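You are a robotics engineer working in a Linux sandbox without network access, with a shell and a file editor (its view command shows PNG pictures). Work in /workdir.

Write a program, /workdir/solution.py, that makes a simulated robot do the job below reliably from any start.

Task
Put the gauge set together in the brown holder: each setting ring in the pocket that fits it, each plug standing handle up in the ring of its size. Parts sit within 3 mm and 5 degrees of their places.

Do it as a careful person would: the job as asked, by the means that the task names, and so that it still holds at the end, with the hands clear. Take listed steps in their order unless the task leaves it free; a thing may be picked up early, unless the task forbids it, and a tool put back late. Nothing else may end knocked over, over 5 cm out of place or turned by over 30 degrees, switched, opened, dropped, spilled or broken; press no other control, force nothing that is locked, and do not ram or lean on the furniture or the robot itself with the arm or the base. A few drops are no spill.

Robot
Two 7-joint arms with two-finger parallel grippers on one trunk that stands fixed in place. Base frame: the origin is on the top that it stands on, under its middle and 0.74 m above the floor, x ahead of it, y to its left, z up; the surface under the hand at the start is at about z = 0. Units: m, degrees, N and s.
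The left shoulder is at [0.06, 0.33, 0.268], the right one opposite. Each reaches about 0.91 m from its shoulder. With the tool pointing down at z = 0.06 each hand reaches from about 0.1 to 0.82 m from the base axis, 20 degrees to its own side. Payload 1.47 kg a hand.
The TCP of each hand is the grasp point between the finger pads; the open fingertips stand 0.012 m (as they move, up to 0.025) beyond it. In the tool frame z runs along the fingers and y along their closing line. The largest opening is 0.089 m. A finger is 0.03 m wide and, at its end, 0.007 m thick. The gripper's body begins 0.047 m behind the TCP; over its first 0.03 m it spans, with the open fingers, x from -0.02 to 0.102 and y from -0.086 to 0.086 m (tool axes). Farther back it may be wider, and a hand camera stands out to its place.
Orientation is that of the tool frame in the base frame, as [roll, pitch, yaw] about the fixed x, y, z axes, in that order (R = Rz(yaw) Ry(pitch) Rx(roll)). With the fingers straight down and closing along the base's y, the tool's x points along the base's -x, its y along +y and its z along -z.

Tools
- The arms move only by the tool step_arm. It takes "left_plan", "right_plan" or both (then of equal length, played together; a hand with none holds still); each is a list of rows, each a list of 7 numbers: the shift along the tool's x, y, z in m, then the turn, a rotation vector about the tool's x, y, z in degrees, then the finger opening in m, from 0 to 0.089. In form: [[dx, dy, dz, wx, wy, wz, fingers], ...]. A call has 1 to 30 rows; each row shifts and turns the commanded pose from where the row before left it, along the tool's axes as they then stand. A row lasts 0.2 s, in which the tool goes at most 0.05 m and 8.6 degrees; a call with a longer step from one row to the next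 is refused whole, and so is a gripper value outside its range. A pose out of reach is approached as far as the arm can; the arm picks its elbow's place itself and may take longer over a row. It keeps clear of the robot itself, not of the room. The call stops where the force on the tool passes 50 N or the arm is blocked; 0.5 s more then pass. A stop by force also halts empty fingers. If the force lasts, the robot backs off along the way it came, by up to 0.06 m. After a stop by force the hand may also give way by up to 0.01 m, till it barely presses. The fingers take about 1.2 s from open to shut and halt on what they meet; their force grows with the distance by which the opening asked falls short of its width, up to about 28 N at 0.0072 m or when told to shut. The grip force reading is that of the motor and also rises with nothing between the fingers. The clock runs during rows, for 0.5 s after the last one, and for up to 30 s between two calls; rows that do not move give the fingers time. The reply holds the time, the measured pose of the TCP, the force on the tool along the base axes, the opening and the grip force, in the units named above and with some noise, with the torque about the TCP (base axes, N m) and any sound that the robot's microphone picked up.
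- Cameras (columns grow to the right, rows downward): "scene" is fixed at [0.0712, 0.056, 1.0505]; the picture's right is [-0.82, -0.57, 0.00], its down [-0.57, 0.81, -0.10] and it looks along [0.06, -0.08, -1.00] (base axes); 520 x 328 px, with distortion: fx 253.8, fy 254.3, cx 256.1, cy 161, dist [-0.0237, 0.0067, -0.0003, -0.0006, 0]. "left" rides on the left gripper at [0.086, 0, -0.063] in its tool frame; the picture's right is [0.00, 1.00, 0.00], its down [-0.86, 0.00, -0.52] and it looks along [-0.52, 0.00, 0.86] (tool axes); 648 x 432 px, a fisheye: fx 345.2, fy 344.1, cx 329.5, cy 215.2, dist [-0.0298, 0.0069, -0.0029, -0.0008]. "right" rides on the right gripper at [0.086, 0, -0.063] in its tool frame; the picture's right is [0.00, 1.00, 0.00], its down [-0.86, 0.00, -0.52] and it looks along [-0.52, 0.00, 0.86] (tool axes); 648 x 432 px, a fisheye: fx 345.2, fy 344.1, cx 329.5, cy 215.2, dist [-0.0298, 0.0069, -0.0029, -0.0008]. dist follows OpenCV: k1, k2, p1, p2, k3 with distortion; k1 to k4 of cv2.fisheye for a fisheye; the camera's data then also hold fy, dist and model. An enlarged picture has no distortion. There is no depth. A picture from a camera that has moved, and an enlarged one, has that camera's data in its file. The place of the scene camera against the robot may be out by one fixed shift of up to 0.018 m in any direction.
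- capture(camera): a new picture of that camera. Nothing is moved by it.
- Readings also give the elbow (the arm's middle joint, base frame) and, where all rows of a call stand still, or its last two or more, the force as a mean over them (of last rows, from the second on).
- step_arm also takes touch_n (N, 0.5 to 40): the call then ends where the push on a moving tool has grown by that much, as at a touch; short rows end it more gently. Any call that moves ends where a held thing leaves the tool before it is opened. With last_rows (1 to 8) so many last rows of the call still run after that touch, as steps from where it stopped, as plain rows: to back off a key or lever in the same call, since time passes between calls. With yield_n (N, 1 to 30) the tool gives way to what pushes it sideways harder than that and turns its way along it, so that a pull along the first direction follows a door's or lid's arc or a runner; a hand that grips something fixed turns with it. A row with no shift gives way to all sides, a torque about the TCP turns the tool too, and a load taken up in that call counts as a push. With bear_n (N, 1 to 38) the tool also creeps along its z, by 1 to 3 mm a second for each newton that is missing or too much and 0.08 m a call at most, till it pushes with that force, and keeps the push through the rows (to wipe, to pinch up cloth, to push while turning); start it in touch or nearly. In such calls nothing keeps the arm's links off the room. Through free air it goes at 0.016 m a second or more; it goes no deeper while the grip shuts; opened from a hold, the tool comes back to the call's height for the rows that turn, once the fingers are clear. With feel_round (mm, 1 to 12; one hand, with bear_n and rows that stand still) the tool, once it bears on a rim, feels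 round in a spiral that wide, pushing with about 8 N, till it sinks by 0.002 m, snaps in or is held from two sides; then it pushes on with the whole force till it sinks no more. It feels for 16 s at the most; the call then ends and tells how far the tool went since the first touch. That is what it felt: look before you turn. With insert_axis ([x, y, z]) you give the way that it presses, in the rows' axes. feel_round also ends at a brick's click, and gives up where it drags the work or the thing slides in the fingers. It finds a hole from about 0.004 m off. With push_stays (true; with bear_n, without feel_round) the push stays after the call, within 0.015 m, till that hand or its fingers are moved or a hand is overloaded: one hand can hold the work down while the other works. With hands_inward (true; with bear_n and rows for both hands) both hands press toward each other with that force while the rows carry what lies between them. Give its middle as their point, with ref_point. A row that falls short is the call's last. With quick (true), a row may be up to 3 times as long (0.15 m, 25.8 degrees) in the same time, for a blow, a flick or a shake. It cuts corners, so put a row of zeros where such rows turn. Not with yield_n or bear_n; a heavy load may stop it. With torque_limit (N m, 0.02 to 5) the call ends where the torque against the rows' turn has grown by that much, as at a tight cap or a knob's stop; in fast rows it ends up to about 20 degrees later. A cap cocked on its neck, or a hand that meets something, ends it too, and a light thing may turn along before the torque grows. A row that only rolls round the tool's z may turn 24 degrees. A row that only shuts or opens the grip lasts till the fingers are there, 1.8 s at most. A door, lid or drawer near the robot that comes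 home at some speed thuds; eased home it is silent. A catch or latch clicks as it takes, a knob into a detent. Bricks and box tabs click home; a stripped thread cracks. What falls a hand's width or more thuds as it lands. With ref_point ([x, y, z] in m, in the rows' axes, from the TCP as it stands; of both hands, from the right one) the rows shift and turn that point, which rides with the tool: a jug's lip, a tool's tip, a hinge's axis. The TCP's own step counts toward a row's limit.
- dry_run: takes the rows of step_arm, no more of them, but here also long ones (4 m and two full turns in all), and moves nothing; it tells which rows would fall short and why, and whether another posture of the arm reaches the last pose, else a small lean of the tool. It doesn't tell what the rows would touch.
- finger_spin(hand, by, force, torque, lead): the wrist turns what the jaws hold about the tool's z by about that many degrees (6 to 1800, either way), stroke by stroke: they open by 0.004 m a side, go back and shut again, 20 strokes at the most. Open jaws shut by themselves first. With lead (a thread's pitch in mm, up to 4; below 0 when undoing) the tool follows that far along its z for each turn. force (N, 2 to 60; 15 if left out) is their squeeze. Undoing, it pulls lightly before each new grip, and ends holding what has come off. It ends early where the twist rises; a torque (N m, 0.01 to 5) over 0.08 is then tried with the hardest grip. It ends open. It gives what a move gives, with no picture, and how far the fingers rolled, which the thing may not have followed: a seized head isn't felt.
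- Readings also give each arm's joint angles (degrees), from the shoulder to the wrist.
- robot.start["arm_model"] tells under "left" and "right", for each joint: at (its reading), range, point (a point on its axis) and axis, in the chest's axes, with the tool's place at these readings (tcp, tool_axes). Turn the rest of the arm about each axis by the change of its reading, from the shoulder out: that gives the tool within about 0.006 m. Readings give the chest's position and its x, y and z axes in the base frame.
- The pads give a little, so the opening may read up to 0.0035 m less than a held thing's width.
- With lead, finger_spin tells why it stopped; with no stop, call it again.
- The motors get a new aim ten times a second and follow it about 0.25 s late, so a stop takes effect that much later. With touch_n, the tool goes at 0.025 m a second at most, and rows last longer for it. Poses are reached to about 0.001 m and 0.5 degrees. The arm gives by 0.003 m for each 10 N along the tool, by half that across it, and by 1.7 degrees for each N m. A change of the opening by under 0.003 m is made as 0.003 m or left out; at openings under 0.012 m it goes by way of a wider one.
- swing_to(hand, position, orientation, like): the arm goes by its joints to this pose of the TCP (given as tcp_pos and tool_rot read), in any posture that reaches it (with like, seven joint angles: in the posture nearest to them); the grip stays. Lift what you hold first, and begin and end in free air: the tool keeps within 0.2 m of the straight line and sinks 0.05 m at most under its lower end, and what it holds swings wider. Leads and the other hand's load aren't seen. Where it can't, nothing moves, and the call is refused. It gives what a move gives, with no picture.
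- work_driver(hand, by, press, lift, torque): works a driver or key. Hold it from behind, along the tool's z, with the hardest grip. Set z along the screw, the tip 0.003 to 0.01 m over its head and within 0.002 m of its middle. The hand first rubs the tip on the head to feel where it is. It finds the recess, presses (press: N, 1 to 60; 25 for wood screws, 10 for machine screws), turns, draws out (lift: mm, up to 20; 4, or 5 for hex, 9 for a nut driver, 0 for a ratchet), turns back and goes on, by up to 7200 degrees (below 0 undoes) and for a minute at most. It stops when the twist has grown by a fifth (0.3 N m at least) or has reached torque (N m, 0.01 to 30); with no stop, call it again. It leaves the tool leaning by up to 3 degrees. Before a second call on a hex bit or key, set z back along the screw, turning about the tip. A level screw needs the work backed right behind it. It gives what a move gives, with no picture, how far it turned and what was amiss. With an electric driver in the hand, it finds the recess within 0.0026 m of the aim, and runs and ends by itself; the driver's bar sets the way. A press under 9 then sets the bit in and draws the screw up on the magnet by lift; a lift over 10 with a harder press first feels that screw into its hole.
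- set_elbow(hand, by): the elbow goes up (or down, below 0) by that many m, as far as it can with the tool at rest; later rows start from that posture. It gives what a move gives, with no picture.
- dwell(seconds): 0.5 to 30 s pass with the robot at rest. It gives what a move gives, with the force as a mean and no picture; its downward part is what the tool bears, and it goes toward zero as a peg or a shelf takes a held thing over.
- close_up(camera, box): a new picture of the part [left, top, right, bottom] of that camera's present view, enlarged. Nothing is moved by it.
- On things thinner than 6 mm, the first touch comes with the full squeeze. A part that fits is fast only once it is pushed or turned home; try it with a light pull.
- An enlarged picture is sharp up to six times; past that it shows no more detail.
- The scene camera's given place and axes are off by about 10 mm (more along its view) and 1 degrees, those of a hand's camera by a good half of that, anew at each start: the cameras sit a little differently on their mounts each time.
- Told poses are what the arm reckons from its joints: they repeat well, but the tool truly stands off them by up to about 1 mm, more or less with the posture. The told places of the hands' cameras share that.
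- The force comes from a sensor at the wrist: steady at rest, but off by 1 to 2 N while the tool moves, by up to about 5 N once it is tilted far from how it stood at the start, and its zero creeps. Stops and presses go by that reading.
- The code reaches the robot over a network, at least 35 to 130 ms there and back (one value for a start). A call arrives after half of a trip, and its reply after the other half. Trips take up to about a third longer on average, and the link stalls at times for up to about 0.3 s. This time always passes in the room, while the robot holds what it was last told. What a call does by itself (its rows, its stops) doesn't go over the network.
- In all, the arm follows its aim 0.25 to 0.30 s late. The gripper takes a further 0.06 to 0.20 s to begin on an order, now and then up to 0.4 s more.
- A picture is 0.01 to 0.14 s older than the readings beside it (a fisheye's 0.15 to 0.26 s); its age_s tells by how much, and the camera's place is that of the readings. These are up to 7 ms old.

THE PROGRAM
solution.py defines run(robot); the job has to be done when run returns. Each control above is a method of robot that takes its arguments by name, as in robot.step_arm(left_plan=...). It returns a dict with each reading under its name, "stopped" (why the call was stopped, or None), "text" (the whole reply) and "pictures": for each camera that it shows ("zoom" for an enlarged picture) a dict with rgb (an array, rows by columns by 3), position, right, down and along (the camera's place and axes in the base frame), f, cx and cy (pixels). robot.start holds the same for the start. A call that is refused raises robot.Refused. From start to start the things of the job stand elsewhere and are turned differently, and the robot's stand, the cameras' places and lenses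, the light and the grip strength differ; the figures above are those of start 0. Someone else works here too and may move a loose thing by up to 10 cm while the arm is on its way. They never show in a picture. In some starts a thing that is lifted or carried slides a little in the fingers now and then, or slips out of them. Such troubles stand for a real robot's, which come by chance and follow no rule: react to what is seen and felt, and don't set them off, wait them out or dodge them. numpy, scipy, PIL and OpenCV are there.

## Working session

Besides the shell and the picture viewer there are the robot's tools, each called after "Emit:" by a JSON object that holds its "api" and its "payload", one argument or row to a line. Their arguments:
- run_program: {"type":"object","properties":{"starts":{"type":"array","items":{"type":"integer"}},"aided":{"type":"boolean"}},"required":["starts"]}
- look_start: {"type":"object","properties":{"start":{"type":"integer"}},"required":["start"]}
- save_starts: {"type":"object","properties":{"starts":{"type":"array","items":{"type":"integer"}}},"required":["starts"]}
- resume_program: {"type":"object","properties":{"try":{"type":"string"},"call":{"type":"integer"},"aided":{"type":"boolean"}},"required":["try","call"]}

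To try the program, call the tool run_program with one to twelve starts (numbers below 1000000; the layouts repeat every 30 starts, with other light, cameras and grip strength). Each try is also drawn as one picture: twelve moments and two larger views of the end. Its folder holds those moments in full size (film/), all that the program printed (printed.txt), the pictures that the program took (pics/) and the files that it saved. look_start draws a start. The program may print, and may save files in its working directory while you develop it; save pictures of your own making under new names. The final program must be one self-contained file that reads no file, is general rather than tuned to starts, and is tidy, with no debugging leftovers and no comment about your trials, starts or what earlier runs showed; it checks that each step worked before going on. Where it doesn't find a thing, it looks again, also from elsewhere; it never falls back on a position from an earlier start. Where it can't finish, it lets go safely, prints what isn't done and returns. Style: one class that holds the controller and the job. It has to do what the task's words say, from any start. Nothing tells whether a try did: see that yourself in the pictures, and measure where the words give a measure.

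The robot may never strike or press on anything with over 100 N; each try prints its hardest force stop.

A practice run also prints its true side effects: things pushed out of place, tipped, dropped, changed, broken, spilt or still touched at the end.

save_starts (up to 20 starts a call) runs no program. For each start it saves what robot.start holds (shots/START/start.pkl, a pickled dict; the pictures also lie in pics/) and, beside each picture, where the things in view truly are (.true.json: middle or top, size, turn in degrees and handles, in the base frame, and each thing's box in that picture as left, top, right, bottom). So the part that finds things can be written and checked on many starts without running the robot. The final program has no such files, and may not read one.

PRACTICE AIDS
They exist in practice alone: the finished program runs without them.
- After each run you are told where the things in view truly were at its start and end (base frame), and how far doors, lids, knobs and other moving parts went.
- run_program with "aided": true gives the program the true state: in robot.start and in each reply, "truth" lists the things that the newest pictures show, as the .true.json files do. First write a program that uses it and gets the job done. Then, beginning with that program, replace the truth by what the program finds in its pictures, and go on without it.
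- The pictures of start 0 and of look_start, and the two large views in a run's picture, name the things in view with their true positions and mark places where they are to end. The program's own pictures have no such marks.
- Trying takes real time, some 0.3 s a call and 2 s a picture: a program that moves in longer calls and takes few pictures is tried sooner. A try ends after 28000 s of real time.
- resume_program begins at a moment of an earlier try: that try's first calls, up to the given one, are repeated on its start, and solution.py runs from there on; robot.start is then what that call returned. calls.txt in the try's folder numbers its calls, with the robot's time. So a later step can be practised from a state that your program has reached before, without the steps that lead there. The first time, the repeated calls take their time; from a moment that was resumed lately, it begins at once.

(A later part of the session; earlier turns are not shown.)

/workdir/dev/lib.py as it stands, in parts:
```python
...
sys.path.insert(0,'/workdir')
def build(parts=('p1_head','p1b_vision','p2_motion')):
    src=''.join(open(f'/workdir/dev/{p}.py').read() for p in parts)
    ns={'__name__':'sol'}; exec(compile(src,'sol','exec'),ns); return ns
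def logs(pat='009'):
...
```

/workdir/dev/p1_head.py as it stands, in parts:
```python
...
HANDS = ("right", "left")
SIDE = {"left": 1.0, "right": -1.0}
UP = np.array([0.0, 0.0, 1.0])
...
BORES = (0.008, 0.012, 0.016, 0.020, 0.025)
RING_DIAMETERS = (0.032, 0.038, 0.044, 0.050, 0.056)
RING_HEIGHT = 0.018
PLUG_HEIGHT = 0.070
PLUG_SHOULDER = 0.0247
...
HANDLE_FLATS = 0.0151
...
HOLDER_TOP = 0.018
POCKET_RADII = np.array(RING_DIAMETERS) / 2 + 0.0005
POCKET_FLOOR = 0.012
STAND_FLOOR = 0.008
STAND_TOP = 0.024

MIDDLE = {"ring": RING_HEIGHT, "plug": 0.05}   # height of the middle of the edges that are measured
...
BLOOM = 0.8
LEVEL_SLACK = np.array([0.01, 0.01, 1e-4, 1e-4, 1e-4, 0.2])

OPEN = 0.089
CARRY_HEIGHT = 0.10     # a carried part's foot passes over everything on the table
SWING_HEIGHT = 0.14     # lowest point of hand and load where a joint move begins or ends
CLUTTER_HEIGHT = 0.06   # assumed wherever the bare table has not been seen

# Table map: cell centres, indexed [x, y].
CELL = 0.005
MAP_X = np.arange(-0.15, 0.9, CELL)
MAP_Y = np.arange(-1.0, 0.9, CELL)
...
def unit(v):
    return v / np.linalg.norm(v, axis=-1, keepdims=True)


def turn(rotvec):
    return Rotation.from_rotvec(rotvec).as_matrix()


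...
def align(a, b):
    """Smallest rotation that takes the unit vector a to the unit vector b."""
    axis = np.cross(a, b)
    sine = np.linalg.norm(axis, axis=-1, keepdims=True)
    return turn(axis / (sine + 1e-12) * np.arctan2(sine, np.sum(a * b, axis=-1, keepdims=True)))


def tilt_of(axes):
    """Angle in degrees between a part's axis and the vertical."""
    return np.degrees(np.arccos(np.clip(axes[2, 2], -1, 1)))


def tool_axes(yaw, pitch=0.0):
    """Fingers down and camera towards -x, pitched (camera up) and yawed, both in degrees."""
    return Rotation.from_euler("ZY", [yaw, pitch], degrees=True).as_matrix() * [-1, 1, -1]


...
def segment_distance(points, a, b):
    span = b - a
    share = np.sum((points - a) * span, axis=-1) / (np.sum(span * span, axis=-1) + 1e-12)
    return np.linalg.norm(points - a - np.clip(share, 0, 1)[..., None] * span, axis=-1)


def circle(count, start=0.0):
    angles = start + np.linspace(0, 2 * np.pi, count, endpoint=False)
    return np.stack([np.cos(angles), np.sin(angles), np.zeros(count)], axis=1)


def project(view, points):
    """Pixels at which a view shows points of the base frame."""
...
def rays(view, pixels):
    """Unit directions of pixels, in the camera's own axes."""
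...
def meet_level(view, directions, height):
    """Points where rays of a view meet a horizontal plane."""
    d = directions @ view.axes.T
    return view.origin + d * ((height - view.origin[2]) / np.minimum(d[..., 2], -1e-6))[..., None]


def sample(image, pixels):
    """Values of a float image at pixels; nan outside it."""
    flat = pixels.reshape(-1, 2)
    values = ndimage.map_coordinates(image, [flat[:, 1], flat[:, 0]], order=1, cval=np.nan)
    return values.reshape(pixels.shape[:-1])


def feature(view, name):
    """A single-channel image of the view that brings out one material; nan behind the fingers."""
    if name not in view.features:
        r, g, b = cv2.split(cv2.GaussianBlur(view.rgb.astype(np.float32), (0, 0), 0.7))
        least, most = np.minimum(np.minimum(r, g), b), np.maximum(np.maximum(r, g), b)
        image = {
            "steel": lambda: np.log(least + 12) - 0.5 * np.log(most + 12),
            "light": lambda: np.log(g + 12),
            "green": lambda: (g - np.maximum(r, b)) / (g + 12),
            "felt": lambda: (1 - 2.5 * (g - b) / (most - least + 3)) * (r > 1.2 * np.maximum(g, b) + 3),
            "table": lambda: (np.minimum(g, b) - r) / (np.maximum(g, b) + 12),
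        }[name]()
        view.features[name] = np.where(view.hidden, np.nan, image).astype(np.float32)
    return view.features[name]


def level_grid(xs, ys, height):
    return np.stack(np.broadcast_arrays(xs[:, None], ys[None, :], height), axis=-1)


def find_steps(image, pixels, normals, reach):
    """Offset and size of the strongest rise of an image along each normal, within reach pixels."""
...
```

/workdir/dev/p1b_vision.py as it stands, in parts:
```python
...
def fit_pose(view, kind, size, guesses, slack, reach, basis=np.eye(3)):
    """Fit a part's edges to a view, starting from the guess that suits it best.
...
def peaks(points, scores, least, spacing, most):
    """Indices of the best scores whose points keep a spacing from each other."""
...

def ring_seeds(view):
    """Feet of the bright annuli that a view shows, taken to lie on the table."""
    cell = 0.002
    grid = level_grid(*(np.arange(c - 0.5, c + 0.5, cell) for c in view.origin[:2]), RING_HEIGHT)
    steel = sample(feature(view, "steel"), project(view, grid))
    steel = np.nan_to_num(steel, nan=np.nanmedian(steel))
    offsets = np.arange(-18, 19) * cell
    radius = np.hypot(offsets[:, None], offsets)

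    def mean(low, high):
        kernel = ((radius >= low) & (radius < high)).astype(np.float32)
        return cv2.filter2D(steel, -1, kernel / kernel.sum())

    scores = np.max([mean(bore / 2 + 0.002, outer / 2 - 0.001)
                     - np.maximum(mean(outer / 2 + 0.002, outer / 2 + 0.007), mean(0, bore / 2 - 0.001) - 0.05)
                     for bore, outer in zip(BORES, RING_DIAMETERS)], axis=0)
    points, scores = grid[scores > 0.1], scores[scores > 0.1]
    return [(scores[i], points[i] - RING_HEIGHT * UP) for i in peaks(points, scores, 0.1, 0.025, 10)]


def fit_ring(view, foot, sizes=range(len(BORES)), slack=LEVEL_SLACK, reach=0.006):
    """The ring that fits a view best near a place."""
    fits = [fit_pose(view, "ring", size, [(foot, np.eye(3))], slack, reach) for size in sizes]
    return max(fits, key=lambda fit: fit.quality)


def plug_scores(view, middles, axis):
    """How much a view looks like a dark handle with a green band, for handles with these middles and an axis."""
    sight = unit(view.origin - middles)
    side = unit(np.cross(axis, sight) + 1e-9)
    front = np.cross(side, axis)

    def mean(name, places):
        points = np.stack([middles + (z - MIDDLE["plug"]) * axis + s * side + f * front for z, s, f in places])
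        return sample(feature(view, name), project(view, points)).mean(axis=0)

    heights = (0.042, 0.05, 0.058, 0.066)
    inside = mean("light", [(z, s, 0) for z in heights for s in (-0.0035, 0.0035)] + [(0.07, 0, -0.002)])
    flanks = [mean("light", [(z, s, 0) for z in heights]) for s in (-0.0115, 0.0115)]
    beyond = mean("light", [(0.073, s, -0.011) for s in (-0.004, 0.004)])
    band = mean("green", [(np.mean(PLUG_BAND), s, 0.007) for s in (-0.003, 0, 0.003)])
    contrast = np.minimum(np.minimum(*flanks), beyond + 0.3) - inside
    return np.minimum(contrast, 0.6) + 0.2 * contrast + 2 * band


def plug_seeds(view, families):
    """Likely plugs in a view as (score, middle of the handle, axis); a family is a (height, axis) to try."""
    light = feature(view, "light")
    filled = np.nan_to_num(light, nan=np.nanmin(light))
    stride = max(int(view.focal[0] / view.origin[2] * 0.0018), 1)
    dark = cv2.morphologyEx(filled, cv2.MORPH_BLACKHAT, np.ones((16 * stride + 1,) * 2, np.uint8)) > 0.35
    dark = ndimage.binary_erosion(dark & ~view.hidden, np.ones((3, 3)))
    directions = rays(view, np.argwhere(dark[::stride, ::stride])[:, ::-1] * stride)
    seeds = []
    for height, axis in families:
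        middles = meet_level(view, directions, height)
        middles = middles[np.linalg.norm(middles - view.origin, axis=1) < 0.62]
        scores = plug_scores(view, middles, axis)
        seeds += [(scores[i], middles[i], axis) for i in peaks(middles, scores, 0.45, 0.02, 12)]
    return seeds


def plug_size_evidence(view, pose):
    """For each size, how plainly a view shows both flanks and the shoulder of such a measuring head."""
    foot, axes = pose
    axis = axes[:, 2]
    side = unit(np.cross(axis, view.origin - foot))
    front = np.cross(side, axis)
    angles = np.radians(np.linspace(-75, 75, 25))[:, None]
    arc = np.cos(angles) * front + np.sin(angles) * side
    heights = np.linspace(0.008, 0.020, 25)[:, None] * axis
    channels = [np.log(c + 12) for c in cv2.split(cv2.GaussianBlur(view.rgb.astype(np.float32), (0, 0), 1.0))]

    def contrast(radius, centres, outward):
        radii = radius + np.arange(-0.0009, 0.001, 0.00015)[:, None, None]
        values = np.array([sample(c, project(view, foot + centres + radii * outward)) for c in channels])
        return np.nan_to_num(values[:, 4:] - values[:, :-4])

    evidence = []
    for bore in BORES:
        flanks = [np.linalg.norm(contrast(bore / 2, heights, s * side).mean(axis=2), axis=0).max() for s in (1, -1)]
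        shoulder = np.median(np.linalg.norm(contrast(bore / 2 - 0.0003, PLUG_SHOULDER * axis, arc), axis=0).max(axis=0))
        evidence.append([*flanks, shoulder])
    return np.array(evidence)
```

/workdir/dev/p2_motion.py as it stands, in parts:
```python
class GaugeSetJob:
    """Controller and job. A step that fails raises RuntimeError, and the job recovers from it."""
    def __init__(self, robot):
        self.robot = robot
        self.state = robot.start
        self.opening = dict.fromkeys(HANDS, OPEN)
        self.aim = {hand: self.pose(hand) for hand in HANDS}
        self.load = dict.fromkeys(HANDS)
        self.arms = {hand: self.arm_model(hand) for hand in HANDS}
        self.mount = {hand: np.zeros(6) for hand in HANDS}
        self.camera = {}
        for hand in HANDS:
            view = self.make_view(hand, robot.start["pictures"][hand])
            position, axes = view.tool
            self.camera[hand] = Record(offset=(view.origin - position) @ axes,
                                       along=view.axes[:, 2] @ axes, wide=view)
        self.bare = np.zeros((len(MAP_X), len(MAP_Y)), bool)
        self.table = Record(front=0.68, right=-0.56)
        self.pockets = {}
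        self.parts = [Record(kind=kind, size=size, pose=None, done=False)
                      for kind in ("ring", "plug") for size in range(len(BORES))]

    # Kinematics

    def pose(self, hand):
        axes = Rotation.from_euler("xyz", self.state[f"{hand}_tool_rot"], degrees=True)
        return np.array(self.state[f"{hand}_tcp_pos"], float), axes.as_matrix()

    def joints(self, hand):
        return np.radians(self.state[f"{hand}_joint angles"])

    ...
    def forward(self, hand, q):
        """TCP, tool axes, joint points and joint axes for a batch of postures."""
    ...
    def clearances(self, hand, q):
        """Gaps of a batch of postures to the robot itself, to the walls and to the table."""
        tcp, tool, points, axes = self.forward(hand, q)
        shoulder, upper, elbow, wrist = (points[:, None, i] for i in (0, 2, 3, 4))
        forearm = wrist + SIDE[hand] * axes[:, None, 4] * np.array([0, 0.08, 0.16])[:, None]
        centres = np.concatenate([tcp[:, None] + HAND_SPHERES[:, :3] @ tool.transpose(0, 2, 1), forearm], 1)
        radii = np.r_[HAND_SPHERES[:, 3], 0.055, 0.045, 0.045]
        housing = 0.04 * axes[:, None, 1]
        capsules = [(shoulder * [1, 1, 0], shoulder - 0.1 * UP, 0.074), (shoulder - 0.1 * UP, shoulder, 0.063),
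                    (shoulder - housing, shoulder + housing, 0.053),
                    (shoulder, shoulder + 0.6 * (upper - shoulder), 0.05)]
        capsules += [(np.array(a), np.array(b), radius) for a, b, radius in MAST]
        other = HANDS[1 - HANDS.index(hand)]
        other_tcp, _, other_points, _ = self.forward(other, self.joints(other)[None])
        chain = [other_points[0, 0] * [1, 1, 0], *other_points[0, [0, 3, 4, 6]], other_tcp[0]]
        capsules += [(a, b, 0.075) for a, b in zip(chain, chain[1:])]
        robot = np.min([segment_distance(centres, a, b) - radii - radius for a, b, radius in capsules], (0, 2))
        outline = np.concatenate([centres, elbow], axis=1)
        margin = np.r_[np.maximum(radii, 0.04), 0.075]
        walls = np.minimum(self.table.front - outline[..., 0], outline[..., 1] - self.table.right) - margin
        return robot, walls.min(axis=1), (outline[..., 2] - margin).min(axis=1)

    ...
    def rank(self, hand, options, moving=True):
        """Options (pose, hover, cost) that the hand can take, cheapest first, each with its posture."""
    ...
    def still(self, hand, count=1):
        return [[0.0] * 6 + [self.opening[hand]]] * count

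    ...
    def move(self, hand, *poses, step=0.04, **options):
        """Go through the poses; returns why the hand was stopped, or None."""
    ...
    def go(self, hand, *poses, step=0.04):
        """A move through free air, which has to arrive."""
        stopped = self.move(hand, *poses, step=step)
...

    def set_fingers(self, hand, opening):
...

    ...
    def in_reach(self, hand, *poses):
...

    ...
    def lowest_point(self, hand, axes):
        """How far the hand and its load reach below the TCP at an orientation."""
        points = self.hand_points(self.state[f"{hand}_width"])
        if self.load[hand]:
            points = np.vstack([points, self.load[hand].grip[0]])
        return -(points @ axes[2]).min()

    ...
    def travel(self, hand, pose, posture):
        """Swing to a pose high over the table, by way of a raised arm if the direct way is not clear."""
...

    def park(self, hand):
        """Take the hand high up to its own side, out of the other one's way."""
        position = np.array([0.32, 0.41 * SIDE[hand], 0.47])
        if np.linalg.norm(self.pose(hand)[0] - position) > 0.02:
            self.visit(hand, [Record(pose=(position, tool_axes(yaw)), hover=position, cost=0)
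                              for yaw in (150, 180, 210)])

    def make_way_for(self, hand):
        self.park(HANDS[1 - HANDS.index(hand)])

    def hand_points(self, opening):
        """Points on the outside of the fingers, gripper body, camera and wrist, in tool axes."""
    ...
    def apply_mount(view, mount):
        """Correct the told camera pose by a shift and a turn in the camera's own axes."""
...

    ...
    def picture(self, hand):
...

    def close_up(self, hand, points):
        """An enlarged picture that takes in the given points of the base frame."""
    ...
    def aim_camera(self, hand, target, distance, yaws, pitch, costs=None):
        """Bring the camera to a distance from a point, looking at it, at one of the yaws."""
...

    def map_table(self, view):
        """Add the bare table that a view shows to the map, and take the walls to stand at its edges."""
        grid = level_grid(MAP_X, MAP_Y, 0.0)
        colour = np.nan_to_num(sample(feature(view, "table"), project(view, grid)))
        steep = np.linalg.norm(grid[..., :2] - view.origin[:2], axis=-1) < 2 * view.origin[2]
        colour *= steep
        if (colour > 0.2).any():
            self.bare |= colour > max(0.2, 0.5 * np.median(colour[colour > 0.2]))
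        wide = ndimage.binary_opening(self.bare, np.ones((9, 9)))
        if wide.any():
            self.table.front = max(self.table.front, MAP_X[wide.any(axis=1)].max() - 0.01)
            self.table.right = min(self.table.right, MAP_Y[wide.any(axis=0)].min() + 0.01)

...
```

```bash
cd /workdir && python3 - <<'EOF'
s=open('dev/p1b_vision.py').read()
s=s.replace('''        evidence.append([*flanks, shoulder])''','''        evidence.append(min(flanks) * np.sqrt(min(shoulder, 1.5)))''')
a=s.index("def ring_seeds"); b=s.index("def plug_scores")
s=s[:a]+'''def ring_seeds(view):
    """Likely rings in a view: bright annuli with a darker bore, taken to lie on the table."""
    cell = 0.002
    grid = level_grid(*(np.arange(c - 0.5, c + 0.5, cell) for c in view.origin[:2]), RING_HEIGHT)
    steel = sample(feature(view, "steel"), project(view, grid))
    steel = np.nan_to_num(steel, nan=np.nanmedian(steel))
    offsets = np.arange(-18, 19) * cell
    radius = np.hypot(offsets[:, None], offsets)

    def mean(low, high):
        kernel = ((radius >= low) & (radius < high)).astype(np.float32)
        return cv2.filter2D(steel, -1, kernel / kernel.sum())

    scores = np.max([mean(bore / 2 + 0.002, outer / 2 - 0.001)
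                     - np.maximum(mean(outer / 2 + 0.002, outer / 2 + 0.007), mean(0, bore / 2 - 0.001) - 0.05)
                     for bore, outer in zip(BORES, RING_DIAMETERS)], axis=0)
    points, scores = grid[scores > 0.1], scores[scores > 0.1]
    seeds = []
    for i in peaks(points, scores, 0.1, 0.025, 10):
        guess = [(points[i] - RING_HEIGHT * UP, np.eye(3))]
        quality = max(fit_pose(view, "ring", size, guess, LEVEL_SLACK, 0.005).quality for size in SIZES)
        seeds.append(Record(kind="ring", score=scores[i] + quality, middle=points[i], axis=UP, view=view))
    return seeds


'''+s[b:]
a=s.index("def plug_seeds"); b=s.index("def plug_size_evidence")
s=s[:a]+'''def plug_seeds(view, lying):
    """Likely plugs in a view, standing or, if asked for, lying as well."""
    light = feature(view, "light")
    filled = np.nan_to_num(light, nan=np.nanmin(light))
    stride = max(int(view.focal[0] / view.origin[2] * 0.0018), 1)
    dark = cv2.morphologyEx(filled, cv2.MORPH_BLACKHAT, np.ones((16 * stride + 1,) * 2, np.uint8)) > 0.35
    dark = ndimage.binary_erosion(dark & ~view.hidden, np.ones((3, 3)))
    directions = rays(view, np.argwhere(dark[::stride, ::stride])[:, ::-1] * stride)
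    directions = directions[np.linalg.norm(meet_level(view, directions, 0.05) - view.origin, axis=1) < 0.62]
    families = [(MIDDLE["plug"] + STAND_FLOOR / 2, UP)] + [(0.012, axis) for axis in circle(24) if lying]
    middles = np.array([meet_level(view, directions, height) for height, _ in families])
    scores = np.nan_to_num([plug_scores(view, m, axis) for m, (_, axis) in zip(middles, families)], nan=-1.0)
    best = scores.argmax(axis=0)
    return [Record(kind="plug", score=scores[best[i], i], middle=middles[best[i], i], axis=families[best[i]][1],
                   view=view) for i in peaks(middles[0], scores.max(axis=0), 0.5, 0.022, 16)]


def seeds_in(view, kind, lying):
    return ring_seeds(view) if kind == "ring" else plug_seeds(view, lying)


'''+s[b:]
s+='''

def middle_of(kind, pose):
    return pose[0] + MIDDLE[kind] * pose[1][:, 2]


def pose_at(kind, middle, axes):
    return middle - MIDDLE[kind] * axes[:, 2], axes


def outline_of(kind, size, pose, margin=0.0):
    """Points round the foot and the top of a part."""
    radius, height = (RING_DIAMETERS[size] / 2, RING_HEIGHT) if kind == "ring" else (0.0125, PLUG_HEIGHT)
    rim = (radius + margin) * circle(12)
    return pose[0] + np.vstack([rim - margin * UP, rim + (height + margin) * UP]) @ pose[1].T


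def slid_to(view, point, height):
    """The point at a height that a view shows in the same place as the given one."""
    return view.origin + (point - view.origin) * (height - view.origin[2]) / (point[2] - view.origin[2])


def measure_ring(view, middle, sizes, reach):
    """The ring that fits a close view best near a place: flat on the table, or raised and perhaps leaning."""
    def best_fit(heights, leans, slack):
        return max((fit_pose(view, "ring", size, [pose_at("ring", slid_to(view, middle, RING_HEIGHT + height), turn(lean))
                                                  for height in heights for lean in leans], slack, reach)
                    for size in sizes), key=lambda fit: fit.quality)

    flat = best_fit([0.0], [np.zeros(3)], LEVEL_SLACK)
    if flat.quality > 0.8:
        return flat
    raised = best_fit([0.008, 0.018, 0.03], np.vstack([np.zeros(3), 0.25 * circle(6)]), FREE_SLACK)
    return raised if raised.quality > flat.quality + 0.1 and raised.pose[0][2] > 0.003 else flat


def measure_plug(view, middle, axis, reach):
    """The plug that fits a close view best near a place, standing or lying about along an axis."""
    standing = axis[2] > 0.97
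    leans = [align(UP, UP if standing else axis)]
    if not standing:
        leans = [turn(swing * UP) @ leans[0] for swing in np.radians([-8, -4, 0, 4, 8])]
    guesses = [pose_at("plug", middle, lean @ turn(spin * UP)) for lean in leans for spin in np.radians([0, 15, 30, 45])]
    return fit_pose(view, "plug", None, guesses, UPRIGHT_SLACK if standing else FREE_SLACK, reach)
'''
open('dev/p1b_vision.py','w').write(s)

s=open('dev/p1_head.py').read()
s=s.replace("LEVEL_SLACK = np.array([0.01, 0.01, 1e-4, 1e-4, 1e-4, 0.2])\n",'''LEVEL_SLACK = np.array([0.01, 0.01, 1e-4, 1e-4, 1e-4, 0.2])
UPRIGHT_SLACK = np.array([0.01, 0.01, 0.006, 0.001, 0.001, 0.2])
FREE_SLACK = np.array([0.01, 0.01, 0.006, 0.15, 0.15, 0.2])
HELD_SLACK = np.array([0.003, 0.002, 0.002, 0.02, 0.06, 0.2])
''')
s=s.replace("RING_HEIGHT = 0.018\n","SIZES = range(len(BORES))\nRING_HEIGHT = 0.018\n")
s=s.replace("STAND_TOP = 0.024\n","")
s=s.replace("CARRY_HEIGHT = 0.10     # a carried part's foot passes over everything on the table\n","CLEAR_HEIGHT = 0.095    # higher than everything on the table\n")
s=s.replace("\n# Table map:","PARKED = np.radians([-16, -32, 0, 105, 0, 107, 0])\n\n# Table map:")
s=s.replace('''            "table": lambda''','''            "fitting": lambda: 1.0 * ((r > 0.9 * most) & (most > 60)),
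            "table": lambda''')
open('dev/p1_head.py','w').write(s)

s=open('dev/p2_motion.py').read()
s=s.replace('''        self.bare = np.zeros((len(MAP_X), len(MAP_Y)), bool)
''','''        self.terrain = np.full((len(MAP_X), len(MAP_Y)), CLUTTER_HEIGHT)
''').replace("self.pockets = {}\n","self.pockets = None\n").replace("for size in range(len(BORES))]\n\n    # Kin","for size in SIZES]\n\n    # Kin")
s=s.replace("self.forward(other, self.joints(other)[None])","self.forward(other, PARKED[None])")
s=s.replace("points = np.vstack([points, self.load[hand].grip[0]])","points = np.vstack([points, self.load[hand].grip[0]])")
a=s.index("    def park(self, hand)"); b=s.index("    def make_way_for")
s=s[:a]+'''    def park(self, hand):
        """Take the hand high up to its own side, out of the other one's way."""
        tcp, tool = self.forward(hand, PARKED[None])[:2]
        if np.linalg.norm(self.pose(hand)[0] - tcp[0]) > 0.02 and not self.travel(hand, (tcp[0], tool[0]), PARKED):
            raise RuntimeError(f"the {hand} hand found no way to its side")

'''+s[b:]
a=s.index("    def map_table"); 
s=s[:a]+'''    # The table and the holder

    def overview(self, hand):
        """A whole picture, which also adds to the map. The walls are taken to stand at the table's edges."""
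        view = self.picture(hand)
        grid = level_grid(MAP_X, MAP_Y, 0.0)
        steep = np.linalg.norm(grid[..., :2] - view.origin[:2], axis=-1) < 2 * view.origin[2]
        fitting = np.nan_to_num(sample(feature(view, "fitting"), project(view, grid + HOLDER_TOP * UP))) * steep
        self.terrain[(fitting > 0.5) & (self.terrain > HOLDER_TOP)] = HOLDER_TOP
        colour = np.nan_to_num(sample(feature(view, "table"), project(view, grid))) * steep
        if (colour > 0.2).any():
            self.terrain[colour > max(0.2, 0.5 * np.median(colour[colour > 0.2]))] = 0.0
        wide = ndimage.binary_opening(self.terrain == 0, np.ones((9, 9)))
        if wide.any():
            self.table.front = max(self.table.front, MAP_X[wide.any(axis=1)].max() - 0.01)
            self.table.right = min(self.table.right, MAP_Y[wide.any(axis=0)].min() + 0.01)
        return view

    def scan(self, hand, attempt=0):
        """Overlapping pictures of the hand's half of the table; each attempt looks from other places."""
        self.make_way_for(hand)
        shift, yaw = ((0.0, 180), (0.05, 140), (-0.04, 220))[attempt % 3]
        views = []
        for y in (-0.06, -0.30, -0.54) if hand == "right" else (0.16, 0.34):
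            for x, pitch in ((0.22, 3), (0.46, 36)):
                target = np.array([x + shift, max(y + shift, self.table.right + 0.18), 0.0])
                if self.aim_camera(hand, target, 0.40 - abs(shift), (yaw - 15, yaw, yaw + 15), pitch, (0.5, 0, 0.5)):
                    views.append(self.overview(hand))
        return views

    @staticmethod
    def felt_patches(view):
        """Middle and radius of each round patch of red felt in a view."""
        cell = 0.001
        xs, ys = (np.arange(c - 0.45, c + 0.45, cell) for c in view.origin[:2])
        felt = np.nan_to_num(sample(feature(view, "felt"), project(view, level_grid(xs, ys, HOLDER_TOP))))
        mask = ndimage.binary_opening(ndimage.gaussian_filter(felt, 1.0) > 0.5, np.ones((5, 5)))
        patches = []
        for contour in cv2.findContours(mask.astype(np.uint8), cv2.RETR_EXTERNAL, cv2.CHAIN_APPROX_NONE)[0]:
            (j, i), radius = cv2.minEnclosingCircle(contour)
            if 0.012 < radius * cell < 0.035 and cv2.contourArea(contour) > 0.65 * np.pi * radius ** 2:
                patches.append(np.array([xs[0] + i * cell, ys[0] + j * cell, radius * cell]))
        return patches

    def find_pockets(self, views):
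        """Rough middles of the pockets, smallest first; None unless the views show a row of all five."""
        patches = np.array([patch for view in views for patch in self.felt_patches(view)]).reshape(-1, 3)
        close = np.linalg.norm(patches[:, None, :2] - patches[:, :2], axis=-1) < 0.02
        pockets = [np.median(patches[close[i]], axis=0) for i in peaks(patches, close.sum(axis=1), 0, 0.035, 5)]
        if len(pockets) < len(BORES):
            return None
        pockets = np.array(sorted(pockets, key=lambda pocket: pocket[2]))
        gaps = np.linalg.norm(np.diff(pockets[:, :2], axis=0), axis=1) - POCKET_RADII[1:] - POCKET_RADII[:-1]
        return pockets[:, :2] if np.abs(pockets[:, 2] - POCKET_RADII).max() < 0.005 and gaps.max() < 0.04 else None

    @staticmethod
    def pocket_rim(view, middle, radius, reach):
        """Rays to a pocket's rim near a guess, with the middle that they give; None if it isn't seen."""
        outward = circle(72)
        middle = np.r_[middle[:2], HOLDER_TOP]
        for reach in (reach, 0.0015):
            pixels = project(view, middle + radius * outward)
            normals = project(view, middle + (radius + reach) * outward) - pixels
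            span = np.median(np.linalg.norm(normals, axis=1))
            offsets, rise = find_steps(feature(view, "light"), pixels, unit(normals), min(span, 30))
            seen = rise > 0.1
            if seen.mean() < 0.45:
                return None
            directions = rays(view, (pixels + offsets[:, None] * unit(normals))[seen])
            points = meet_level(view, directions, HOLDER_TOP)[:, :2]
            fit = least_squares(lambda c: np.linalg.norm(points - c[:2], axis=1) - c[2], np.r_[middle[:2], radius],
                                loss="cauchy", f_scale=0.0003, x_scale=0.001)
            middle[:2] = fit.x[:2]
        good = np.abs(fit.fun) < 0.0006
        if good.sum() < 0.45 * len(outward) or abs(fit.x[2] - radius) > 0.003:
            return None
        return Record(rays=directions[good], middle=middle, share=good.sum() / len(outward))

    def calibrate(self, hand, views):
        """Add looks at the pockets from all round to the views; fit their places and the camera's mounting."""
        self.make_way_for(hand)
        nearest = self.pockets[np.argsort(np.linalg.norm(self.pockets - [0.3, 0.2 * SIDE[hand]], axis=1))]
        wanted = len(views) + 5
        for yaw, pitch, which in ((0, 0, 1), (80, 25, 2), (180, -5, 0), (280, 25, 2), (330, 20, 0),
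                                  (130, 0, 1), (230, 0, 2), (30, 10, 0), (180, 20, 1)):
            target = np.r_[nearest[which], HOLDER_TOP]
            if len(views) < wanted and self.aim_camera(hand, target, 0.21, (yaw - 20, yaw, yaw + 20), pitch, (0.3, 0, 0.3)):
                views.append(self.overview(hand))
        sightings = []
        for view in views:
            for patch in self.felt_patches(view):
                distance = np.linalg.norm(self.pockets - patch[:2], axis=1)
                size = distance.argmin()
                rim = self.pocket_rim(view, patch, POCKET_RADII[size], 0.005)
                steep = np.linalg.norm(patch[:2] - view.origin[:2]) < 0.9 * view.origin[2]
                if distance[size] < 0.026 and steep and rim and rim.share > 0.75:
                    sightings.append(Record(view=view, size=size, rays=rim.rays[::2]))
        if len({id(sighting.view) for sighting in sightings}) < 4:
            raise RuntimeError(f"the {hand} camera sees too little of the holder")

        def residuals(x):
            pockets, errors = x[6:].reshape(-1, 2), []
            for sighting in sightings:
                self.apply_mount(sighting.view, x[:6])
                points = meet_level(sighting.view, sighting.rays, HOLDER_TOP)
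                radii = np.linalg.norm(points[:, :2] - pockets[sighting.size], axis=1)
                errors.append((radii - radii.mean()) * 0.2 / np.linalg.norm(points - sighting.view.origin, axis=1))
            return np.concatenate(errors + [0.03 * x[:6], 0.01 * (pockets - self.pockets).ravel()])

        fit = least_squares(residuals, np.r_[np.zeros(6), self.pockets.ravel()],
                            loss="soft_l1", f_scale=0.0005, x_scale=0.01)
        if np.median(np.abs(fit.fun)) > 0.001:
            raise RuntimeError(f"the {hand} camera's pictures of the holder disagree")
        self.mount[hand], self.pockets = fit.x[:6], fit.x[6:].reshape(-1, 2)
        for view in views:
            self.apply_mount(view, self.mount[hand])

    def heights(self, skip=None):
        """Map of the heights of all that stands on the table, but for one part."""
        grid = level_grid(MAP_X, MAP_Y, 0.0)
        heights = self.terrain.copy()
        ends = np.c_[self.pockets[[0, -1]], [0, 0]]
        heights[segment_distance(grid, *ends) < POCKET_RADII[-1] + 0.008] = HOLDER_TOP
        for part in self.parts:
            if part.pose is not None and part is not skip:
                inside = self.footprint(part, 0.002)
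                heights[inside] = np.maximum(heights[inside], outline_of(part.kind, part.size, part.pose)[:, 2].max())
        return heights

    @staticmethod
    def footprint(part, margin):
        """Cells of the map within a margin of a part."""
        foot, axes = part.pose
        radius, height = (RING_DIAMETERS[part.size] / 2, RING_HEIGHT) if part.kind == "ring" else (0.011, PLUG_HEIGHT)
        ends = np.array([foot, foot + height * axes[:, 2]]) * [1, 1, 0]
        return segment_distance(level_grid(MAP_X, MAP_Y, 0.0), *ends) < radius + margin

    @staticmethod
    def overlap(heights, points):
        """How far points reach below the heights of a map."""
        i = np.clip(np.rint((points[..., 0] - MAP_X[0]) / CELL).astype(int), 0, len(MAP_X) - 1)
        j = np.clip(np.rint((points[..., 1] - MAP_Y[0]) / CELL).astype(int), 0, len(MAP_Y) - 1)
        return heights[i, j] - points[..., 2]
'''
open('dev/p2_motion.py','w').write(s)
EOF
cat > dev/p3_job.py <<'EOF'

    # Finding the parts

    def part(self, kind, size):
        return next(part for part in self.parts if (part.kind, part.size) == (kind, size))

    def is_known(self, seed):
        """Whether a seed is just a part whose place is known, as its view shows it."""
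        sight = unit(seed.middle - seed.view.origin)
        return any(np.linalg.norm(np.cross(middle_of(part.kind, part.pose) - seed.view.origin, sight)) < 0.014
                   for part in self.parts if part.kind == seed.kind and part.pose is not None)

    def look_at(self, seed, others, avoid):
        """Bring a camera to a seed, from a side where no other plug is in line and away from yaws to avoid."""
        yaws = np.arange(0, 360, 20)
        sights = np.c_[np.cos(np.radians(yaws)), np.sin(np.radians(yaws)), 0 * yaws]
        costs = np.zeros(len(yaws))
        for other in others:
            offset = (other - seed.middle) * [1, 1, 0]
            if 0.02 < np.linalg.norm(offset) < 0.12:
                costs += 5 * (np.linalg.norm(np.cross(sights, offset), axis=1) < 0.028)
        for sight in avoid:
            costs += 6 * (sights @ sight > 0.7)
        upright_plug = seed.kind == "plug" and seed.axis[2] > 0.9
        for hand in HANDS[::-1] if seed.middle[1] > 0.07 else HANDS:
            self.make_way_for(hand)
            for pitch in (-18, -5) if upright_plug else (15, 0):
                if self.aim_camera(hand, seed.middle - 0.01 * UP, 0.21, yaws, pitch, costs):
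                    avoid.append(unit(self.pose(hand)[1] @ self.camera[hand].along * [1, 1, 0]))
                    return hand
        return None

    def inspect(self, seed, others, lying):
        """Pose and size of the part that a seed stands for, from close by; None if there is none."""
        avoid, evidence = [], np.zeros(len(BORES))
        for _ in range(3):
            hand = self.look_at(seed, others, avoid)
            if hand is None:
                return None
            near = [s for s in seeds_in(self.overview(hand), seed.kind, lying)
                    if np.linalg.norm(s.middle[:2] - seed.middle[:2]) < 0.035 and not self.is_known(s)]
            if not near:
                return None
            seed = max(near, key=lambda s: s.score)
            guess = pose_at(seed.kind, seed.middle, align(UP, seed.axis))
            view = self.close_up(hand, outline_of(seed.kind, SIZES[-1], guess, 0.008))
            if seed.kind == "ring":
                fit = measure_ring(view, seed.middle, SIZES, 0.006)
                if fit.share > 0.6:
                    return fit
            else:
                fit = measure_plug(view, seed.middle, seed.axis, 0.008)
                if fit.share > 0.6:
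                    evidence += plug_size_evidence(view, fit.pose)
                    fit.size = int(evidence.argmax())
                    if evidence.max() > max(0.1, 1.8 * np.sort(evidence)[-2]):
                        return fit
            if seed.score < 0.9:
                return None
        return None

    def identify(self, kind, views, lying=False):
        """Inspect what looks like a part of a kind in the views, until none is missing."""
        seeds = sorted((s for view in views for s in seeds_in(view, kind, lying)), key=lambda s: -s.score)
        seeds = [seeds[i] for i in peaks(np.array([s.middle for s in seeds]), np.array([s.score for s in seeds]),
                                         0.8, 0.025, 14)]
        others = [s.middle for s in seeds if s.kind == "plug" and s.score > 1]
        others += [middle_of("plug", p.pose) for p in self.parts if p.kind == "plug" and p.pose is not None]
        for seed in seeds:
            if all(part.pose is not None for part in self.parts if part.kind == kind):
                return
            fit = None if self.is_known(seed) else self.inspect(seed, others, lying)
            if fit and not self.part(kind, fit.size).done:
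                self.note_pose(self.part(kind, fit.size), fit.pose)

    def note_pose(self, part, pose):
        """Keep a part's pose, and take its outline out of the map of other things."""
        part.pose = pose
        inside = self.footprint(part, 0.006)
        self.terrain[inside] = np.minimum(self.terrain[inside], 0.0 if pose[0][2] < 0.004 else HOLDER_TOP)

    def survey(self):
        """Find the holder, calibrate both cameras on it, and find the parts."""
        views = []
        for attempt in range(3):
            views += self.scan("right", attempt)
            self.pockets = self.find_pockets(views)
            if self.pockets is not None:
                break
        else:
            raise RuntimeError("the holder was not found")
        self.calibrate("right", views)
        left = self.scan("left")
        self.calibrate("left", left)
        for kind in ("ring", "plug"):
            self.identify(kind, views + left)

    def search(self, part, near):
        """Look for a missing part round the place where it was last, then all over the table."""
        if near is not None:
            seed, avoid, views = Record(kind="ring", middle=np.r_[near[:2], 0.12]), [], []
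            for _ in range(2):
                hand = self.look_at(seed, [], avoid)
                views = [self.overview(hand)] if hand else []
                self.identify(part.kind, views, lying=True)
                if part.pose is not None:
                    return
        for attempt in range(3):
            for hand in HANDS:
                self.identify(part.kind, self.scan(hand, attempt), lying=True)
                if part.pose is not None:
                    return
        raise RuntimeError("it was not found")

    # Planning grasps

    def seat(self, part):
        return np.r_[self.pockets[part.size], POCKET_FLOOR]

    @staticmethod
    def grip_width(part):
        return RING_DIAMETERS[part.size] if part.kind == "ring" else HANDLE_FLATS

    def approach_width(self, part):
        return min(self.grip_width(part) + (0.022 if part.kind == "ring" else 0.03), OPEN)

    def grasp_pose(self, part, axes):
        """Where the tool takes a part at an orientation, with the fingertips clear of what it rests on."""
        tips = self.hand_points(self.grip_width(part))[:, 2].max() * axes[:, 2]
        corner = tips[2] - 0.015 * abs(axes[2, 0])
        lowest = outline_of(part.kind, part.size, part.pose)[:, 2].min()
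        if part.kind == "ring":
            middle = part.pose[0] + 0.6 * RING_HEIGHT * part.pose[1][:, 2]
            position = middle - tips
            position[2] = part.pose[0][2] + HOLDER_TOP - POCKET_FLOOR + 0.0017 - corner
        else:
            position = part.pose[0] + 0.055 * part.pose[1][:, 2] - tips + 0.015 * axes[:, 2]
            position[2] = max(position[2], max(lowest, 0.0) + 0.002 - corner)
        return position, axes

    def options_at(self, poses, points, skip, costs):
        """Options for rank(): tool poses with a hover point each, dearer the closer the hand comes to other things."""
        heights = self.heights(skip)
        maps = [ndimage.maximum_filter(heights, size) for size in (1, 3, 7)]
        options = []
        for (position, axes), cost in zip(poses, costs):
            placed = position + points @ axes.T
            crowding = [np.clip(self.overlap(m, placed).max() / 0.004, 0, 1) for m in maps]
            lift = SWING_HEIGHT - min(placed[:, 2].min(), skip.pose[0][2] if skip.pose else POCKET_FLOOR)
            hover = position + lift * UP - max(lift - 0.07, 0) * axes[:, 2] * [1, 1, 0]
            options.append(Record(pose=(position, axes), hover=hover, cost=cost + np.dot(crowding, (20, 5, 1.5))))
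        return options

    def pick_options(self, part, pitch):
        """Ways to take a part such that the tool has this pitch once the part is upright."""
        axes = part.pose[1]
        if tilt_of(axes) > 45:
            upright = align(axes[:, 2], UP)
            down = np.sign(pitch) * upright[:, 2]
            orientations, costs = [upright.T @ tool_axes(np.degrees(np.arctan2(down[1], down[0])), pitch)], [0]
        else:
            corner = np.degrees(np.arctan2(axes[1, 0], axes[0, 0])) if part.kind == "plug" else 0
            steps = np.arange(0, 360, 15)
            orientations = [tool_axes(corner + step, pitch) for step in steps]
            costs = [(0, 3, 6, 3)[step // 15 % 4] * (part.kind == "plug") for step in steps]
        poses = [self.grasp_pose(part, orientation) for orientation in orientations]
        return self.options_at(poses, self.hand_points(self.approach_width(part)), part, costs)

    def place_options(self, part, grip, foot):
        """Ways to stand a part upright on a spot, given its pose in the tool's frame."""
        level = align(tool_axes(0) @ grip[1][:, 2], UP) @ tool_axes(0)
        orientations = [turn(yaw * UP) @ level for yaw in np.radians(np.arange(0, 360, 15))]
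        poses = [(foot - axes @ grip[0], axes) for axes in orientations]
        return self.options_at(poses, self.hand_points(self.grip_width(part) + RELEASE), part, np.zeros(len(poses)))

    @staticmethod
    def seen_from(tool, pose):
        """A pose in the frame of the tool."""
        return (pose[0] - tool[0]) @ tool[1], tool[1].T @ pose[1]

    def plan_grasps(self, part):
        """Grasps of a part, best first; those from which the same hand cannot seat it come last."""
        plans = []
        lying = tilt_of(part.pose[1]) > 45
        for pitch, extra in PITCHES["lying" if lying else part.kind]:
            if plans and plans[0].cost < extra + 3:
                break
            options = self.pick_options(part, pitch)
            for hand in HANDS:
                picks = self.rank(hand, options)[:5]
                if picks:
                    grip = self.seen_from(picks[0].pose, part.pose)
                    places = self.rank(hand, self.place_options(part, grip, self.seat(part)), moving=False)
                    for pick in picks:
                        onward = [place.cost + 0.3 * np.linalg.norm(place.posture - pick.posture) for place in places]
                        pick.direct = min(onward, default=np.inf) < DETOUR_COST
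                        pick.cost += extra + min(onward + [DETOUR_COST])
                    plans = sorted(plans + picks, key=lambda plan: plan.cost)
        return plans

    # Handling a part

    def lifted(self, hand, pose, height):
        """A pose raised until the lowest point of hand and load is at a height."""
        return pose[0] + max(height + self.lowest_point(hand, pose[1]) - pose[0][2], 0) * UP, pose[1]

    def remeasure(self, hand, part):
        """Measure a part again where it is believed to be; it counts as missing if it isn't there."""
        view = self.close_up(hand, outline_of(part.kind, part.size, part.pose, 0.012))
        middle = middle_of(part.kind, part.pose)
        if part.kind == "ring":
            fit = measure_ring(view, middle, [part.size], 0.01)
        else:
            fit = measure_plug(view, middle, part.pose[1][:, 2], 0.01)
        if fit.share < 0.5:
            self.lose(part, middle)
            raise RuntimeError("it is no longer where it was")
        part.pose = fit.pose

    @staticmethod
    def lose(part, place):
        part.pose, part.last_seen, part.done = None, place, False

    def holds(self, hand):
        part = self.load[hand]
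        return part is not None and -0.004 < self.state[f"{hand}_width"] - self.grip_width(part) < 0.004

    def pick(self, part):
        """Take a part; returns the plan that was followed."""
        for plan in self.plan_grasps(part)[:8]:
            hand, axes = plan.hand, plan.pose[1]
            self.make_way_for(hand)
            above = self.lifted(hand, plan.pose, CLEAR_HEIGHT)
            if self.travel(hand, (plan.hover, axes), plan.posture) and self.in_reach(hand, above, plan.pose):
                break
        else:
            raise RuntimeError("no hand can reach it")
        self.opening[hand] = self.approach_width(part)
        self.go(hand, above)
        self.remeasure(hand, part)
        goal = self.grasp_pose(part, axes)
        self.go(hand, (np.r_[goal[0][:2], above[0][2]], axes))
        if self.move(hand, goal, step=0.005, touch_n=4):
            raise RuntimeError("the fingers met something on their way down")
        self.remeasure(hand, part)
        goal = self.grasp_pose(part, axes)
        if np.linalg.norm(goal[0] - self.pose(hand)[0]) > 0.001:
            self.go(hand, goal, step=0.005)
        self.load[hand] = part
        part.grip = self.seen_from(self.pose(hand), part.pose)
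        self.set_fingers(hand, 0.0)
        if not self.holds(hand):
            raise RuntimeError("the fingers did not close on it")
        part.pose = None
        return plan

    def measure_grip(self, hand, view):
        """Find the held part in a close view, as it may have slid or turned in the fingers."""
        part, (position, axes) = self.load[hand], view.tool
        middle = position + axes @ middle_of(part.kind, part.grip)
        spins = np.radians([0, 15, 30, 45]) if part.kind == "plug" else [0]
        guesses = [pose_at(part.kind, middle, axes @ turn([0, lean, 0]) @ part.grip[1] @ turn(spin * UP))
                   for lean in np.radians([0, -7, 7, -15, 15, -24, 24]) for spin in spins]
        fit = fit_pose(view, part.kind, part.size, guesses, HELD_SLACK, 0.01, axes)
        if fit.quality > 0.45:
            part.grip = self.seen_from(view.tool, fit.pose)
        return fit

    def held_outline(self, hand, margin):
        part, (position, axes) = self.load[hand], self.pose(hand)
        return position + outline_of(part.kind, part.size, part.grip, margin) @ axes.T

    def upright_at(self, hand, foot):
        """The tool pose nearest the present one that stands the held part upright on a spot."""
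        grip, axes = self.load[hand].grip, self.aim[hand][1]
        axes = align(axes @ grip[1][:, 2], UP) @ axes
        return foot - axes @ grip[0], axes

    def foot_height(self, hand):
        position, axes = self.pose(hand)
        return (position + axes @ self.load[hand].grip[0])[2]

    def carry(self, hand, foot):
        """Bring the held part upright over a spot."""
        part = self.load[hand]
        self.rise(hand, CLEAR_HEIGHT)
        options = self.rank(hand, self.place_options(part, part.grip, foot))
        for option in options[:6]:
            above = self.lifted(hand, option.pose, CLEAR_HEIGHT)
            similar = np.abs(option.posture - self.joints(hand)).max() < 1.5 and tilt_of(self.aim[hand][1] @ part.grip[1]) < 20
            if not (similar and self.in_reach(hand, above, option.pose)):
                if not (self.travel(hand, (option.hover, option.pose[1]), option.posture)
                        and self.in_reach(hand, above, option.pose)):
                    continue
            self.go(hand, above, step=0.03)
            return
        raise RuntimeError("the hand found no way to its place")

    def sight_seat(self, hand, part):
        """Measure the held part and the place that it goes to in one picture; returns that place."""
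        seat = self.seat(part)
        view = self.close_up(hand, np.vstack([self.held_outline(hand, 0.006),
                                              outline_of("ring", part.size, (seat, np.eye(3)), 0.004)]))
        self.measure_grip(hand, view)
        if part.kind == "ring":
            rim = self.pocket_rim(view, seat, POCKET_RADII[part.size], 0.004)
            return np.r_[rim.middle[:2], POCKET_FLOOR] if rim else seat
        fit = fit_pose(view, "ring", part.size, [(seat, np.eye(3))], LEVEL_SLACK, 0.004)
        return fit.pose[0] if fit.quality > 0.5 else seat

    def insert(self, hand, part):
        """Lower the held part into its place, feeling for the opening if it lands on the rim."""
        rim = HOLDER_TOP if part.kind == "ring" else POCKET_FLOOR + RING_HEIGHT
        home = POCKET_FLOOR + (0.003 if part.kind == "ring" else 0.006)
        for attempt in range(3):
            seat = self.sight_seat(hand, part)
            over = np.r_[seat[:2], rim + 0.01]
            self.go(hand, self.upright_at(hand, over), step=0.02)
            self.measure_grip(hand, self.close_up(hand, self.held_outline(hand, 0.01)))
            self.go(hand, self.upright_at(hand, over))
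            self.move(hand, self.upright_at(hand, seat - 0.005 * UP), step=0.002, touch_n=3)
            if self.holds(hand) and self.foot_height(hand) > home:
                down = (-self.aim[hand][1][2]).tolist()
                reply = self.robot.step_arm(**{f"{hand}_plan": self.still(hand, 5)}, bear_n=6,
                                            feel_round=4 + attempt, insert_axis=down)
                self.state, self.aim[hand] = reply, None
                self.aim[hand] = self.pose(hand)
            if not self.holds(hand):
                raise RuntimeError("it slipped out of the fingers")
            if self.foot_height(hand) <= home:
                return
            self.rise(hand, CLEAR_HEIGHT)
        raise RuntimeError("it does not go in")

    def release(self, hand):
        """Let go of the held part and draw the hand up."""
        part, (position, axes) = self.load[hand], self.pose(hand)
        self.set_fingers(hand, self.state[f"{hand}_width"] + RELEASE)
        part.pose, self.load[hand] = (position + axes @ part.grip[0], axes @ part.grip[1]), None
        self.opening[hand] = self.opening[hand]
        self.rise(hand, CLEAR_HEIGHT)

    def is_seated(self, hand, part):
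        """Whether a close view shows a part upright on the floor of its pocket."""
        seat = self.seat(part)
        view = self.close_up(hand, outline_of(part.kind, part.size, (seat, np.eye(3)), 0.01))
        spins = np.radians([0, 15, 30, 45]) if part.kind == "plug" else [0]
        fit = fit_pose(view, part.kind, part.size, [(seat, turn(spin * UP)) for spin in spins],
                       FREE_SLACK if part.kind == "ring" else UPRIGHT_SLACK, 0.005)
        offset = fit.pose[0] - seat
        return fit.share > 0.5 and np.linalg.norm(offset[:2]) < 0.004 and abs(offset[2]) < 0.005 and tilt_of(fit.pose[1]) < 3.5

    def free_spot(self, near):
        """The foot of a free place on the bare table, close to a point."""
        room = ndimage.distance_transform_edt(self.heights() == 0) * CELL
        grid = level_grid(MAP_X, MAP_Y, 0.0)
        cost = np.linalg.norm(grid[..., :2] - near[:2], axis=-1) + 10 * np.clip(0.065 - room, 0, None)
        return grid[np.unravel_index(cost.argmin(), cost.shape)]

    def set_down(self, hand):
        """Stand the held part on a free place that both hands reach, and let go of it."""
        spot = self.free_spot(np.array([0.40, 0.05 * SIDE[hand]]))
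        self.carry(hand, spot)
        self.measure_grip(hand, self.close_up(hand, self.held_outline(hand, 0.01)))
        self.go(hand, self.upright_at(hand, spot + 0.015 * UP), step=0.02)
        self.move(hand, self.upright_at(hand, spot - 0.01 * UP), step=0.002, touch_n=2)
        self.release(hand)

    def assemble(self, part):
        """One attempt to bring a part from wherever it is to its place."""
        if part.pose is None:
            self.search(part, part.last_seen)
        plan = self.pick(part)
        hand = plan.hand
        if not plan.direct:
            self.set_down(hand)
            return
        self.carry(hand, self.seat(part))
        self.insert(hand, part)
        self.release(hand)
        self.set_fingers(hand, OPEN)
        if not self.is_seated(hand, part):
            self.lose(part, self.seat(part))
            raise RuntimeError("it does not sit right")
        part.pose, part.done = (self.seat(part), part.pose[1]), True

    def recover(self):
        """After a failed step: put down what is held, or note that it is lost, and lift the hands."""
        for hand in HANDS:
            part = self.load[hand]
            if self.holds(hand):
                self.set_down(hand)
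            elif part:
                position, axes = self.pose(hand)
                self.lose(part, position + axes @ part.grip[0])
                self.load[hand] = None
                self.set_fingers(hand, self.approach_width(part))
            self.rise(hand, CLEAR_HEIGHT)

    @staticmethod
    def name(part):
        return f"the {BORES[part.size] * 1000:.0f} mm {part.kind}"

    def run(self):
        self.survey()
        for part in self.parts:
            for _ in range(5):
                if part.done or (part.kind == "plug" and not self.part("ring", part.size).done):
                    break
                try:
                    self.assemble(part)
                except RuntimeError as trouble:
                    print(f"Trouble with {self.name(part)}: {trouble}.")
                    self.recover()
        for hand in HANDS:
            self.park(hand)
        missing = [self.name(part) for part in self.parts if not part.done]
        print(f"Not in place: {', '.join(missing)}." if missing else "All rings and plugs are in place.")


def run(robot):
    GaugeSetJob(robot).run()
EOF
python3 - <<'EOF'
s=open('/workdir/dev/p1_head.py').read()
s=s.replace("OPEN = 0.089\n",'''OPEN = 0.089
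RELEASE = 0.012         # how far the fingers open to let go
DETOUR_COST = 25        # of setting a part down on the way, for another grasp
# Pitches of the tool against an upright part that a grasp may have, each with its cost.
PITCHES = {"ring": ((0, 0), (-15, 5), (15, 5)),
           "plug": ((0, 0), (-15, 2), (15, 3), (-30, 4), (30, 7), (45, 12)),
           "lying": ((-45, 0), (-55, 1), (75, 4), (89, 5))}
''')
open('/workdir/dev/p1_head.py','w').write(s)
s=open('/workdir/dev/p2_motion.py').read()
s=s.replace("pose=None, done=False)","pose=None, last_seen=None, grip=None, done=False)")
open('/workdir/dev/p2_motion.py','w').write(s)
s=open('/workdir/dev/lib.py').read()
s=s.replace("('p1_head','p1b_vision','p2_motion')","('p1_head','p1b_vision','p2_motion','p3_job')")
open('/workdir/dev/lib.py','w').write(s)
EOF
python3 - <<'EOF'
import pickle
l=pickle.load(open('/workdir/runs/009_start1/log.pkl','rb')); print(l['truth'][0], l['truth'][1])
EOF
```

```text
{'name': 'setting ring', 'centre': [0.315, 0.194, 0.009], 'size': [0.032, 0.032, 0.018], 'yaw': 119.0, 'tilt': 0, 'foot_top_z': [0.0, 0.018]} {'name': 'setting plug', 'centre': [0.282, -0.467, 0.043], 'size': [0.016, 0.014, 0.07], 'yaw': -91.0, 'tilt': 0, 'foot_top_z': [0.008, 0.078]}
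```

```bash
cd /workdir && sed -i "s/exec(compile(src,'sol','exec'),ns); return ns/exec(compile(src,'sol','exec'),ns); ns.pop('__name__'); return ns/" dev/lib.py && sed -i 's/Pool(4)/Pool(2)/' tmp/t15.py && python3 tmp/t15.py
```

```text
 0 r0        r0        r0        l2        l1        r1        r1        r1        r1        r3        11s
 1 l0        r1        r1        l1        l1        r1        r1        r1        r1        r1        12smultiprocessing.pool.RemoteTraceback: 
"""
Traceback (most recent call last):
  File "/workdir/tmp/t15.py", line 14, in one
    tub=[t for t in T if 'tub' in t['name']][0]['centre']
        ~~~~~~~~~~~~~~~~~~~~~~~~~~~~~~~~~~~~^^^
IndexError: list index out of range
"""

The above exception was the direct cause of the following exception:

Traceback (most recent call last):
  File "/workdir/tmp/t15.py", line 32, in <module>
    for r in P.imap(one,range(30)): print(r,flush=True)
             ~~~~~~^^^^^^^^^^^^^^^
IndexError: list index out of range
```

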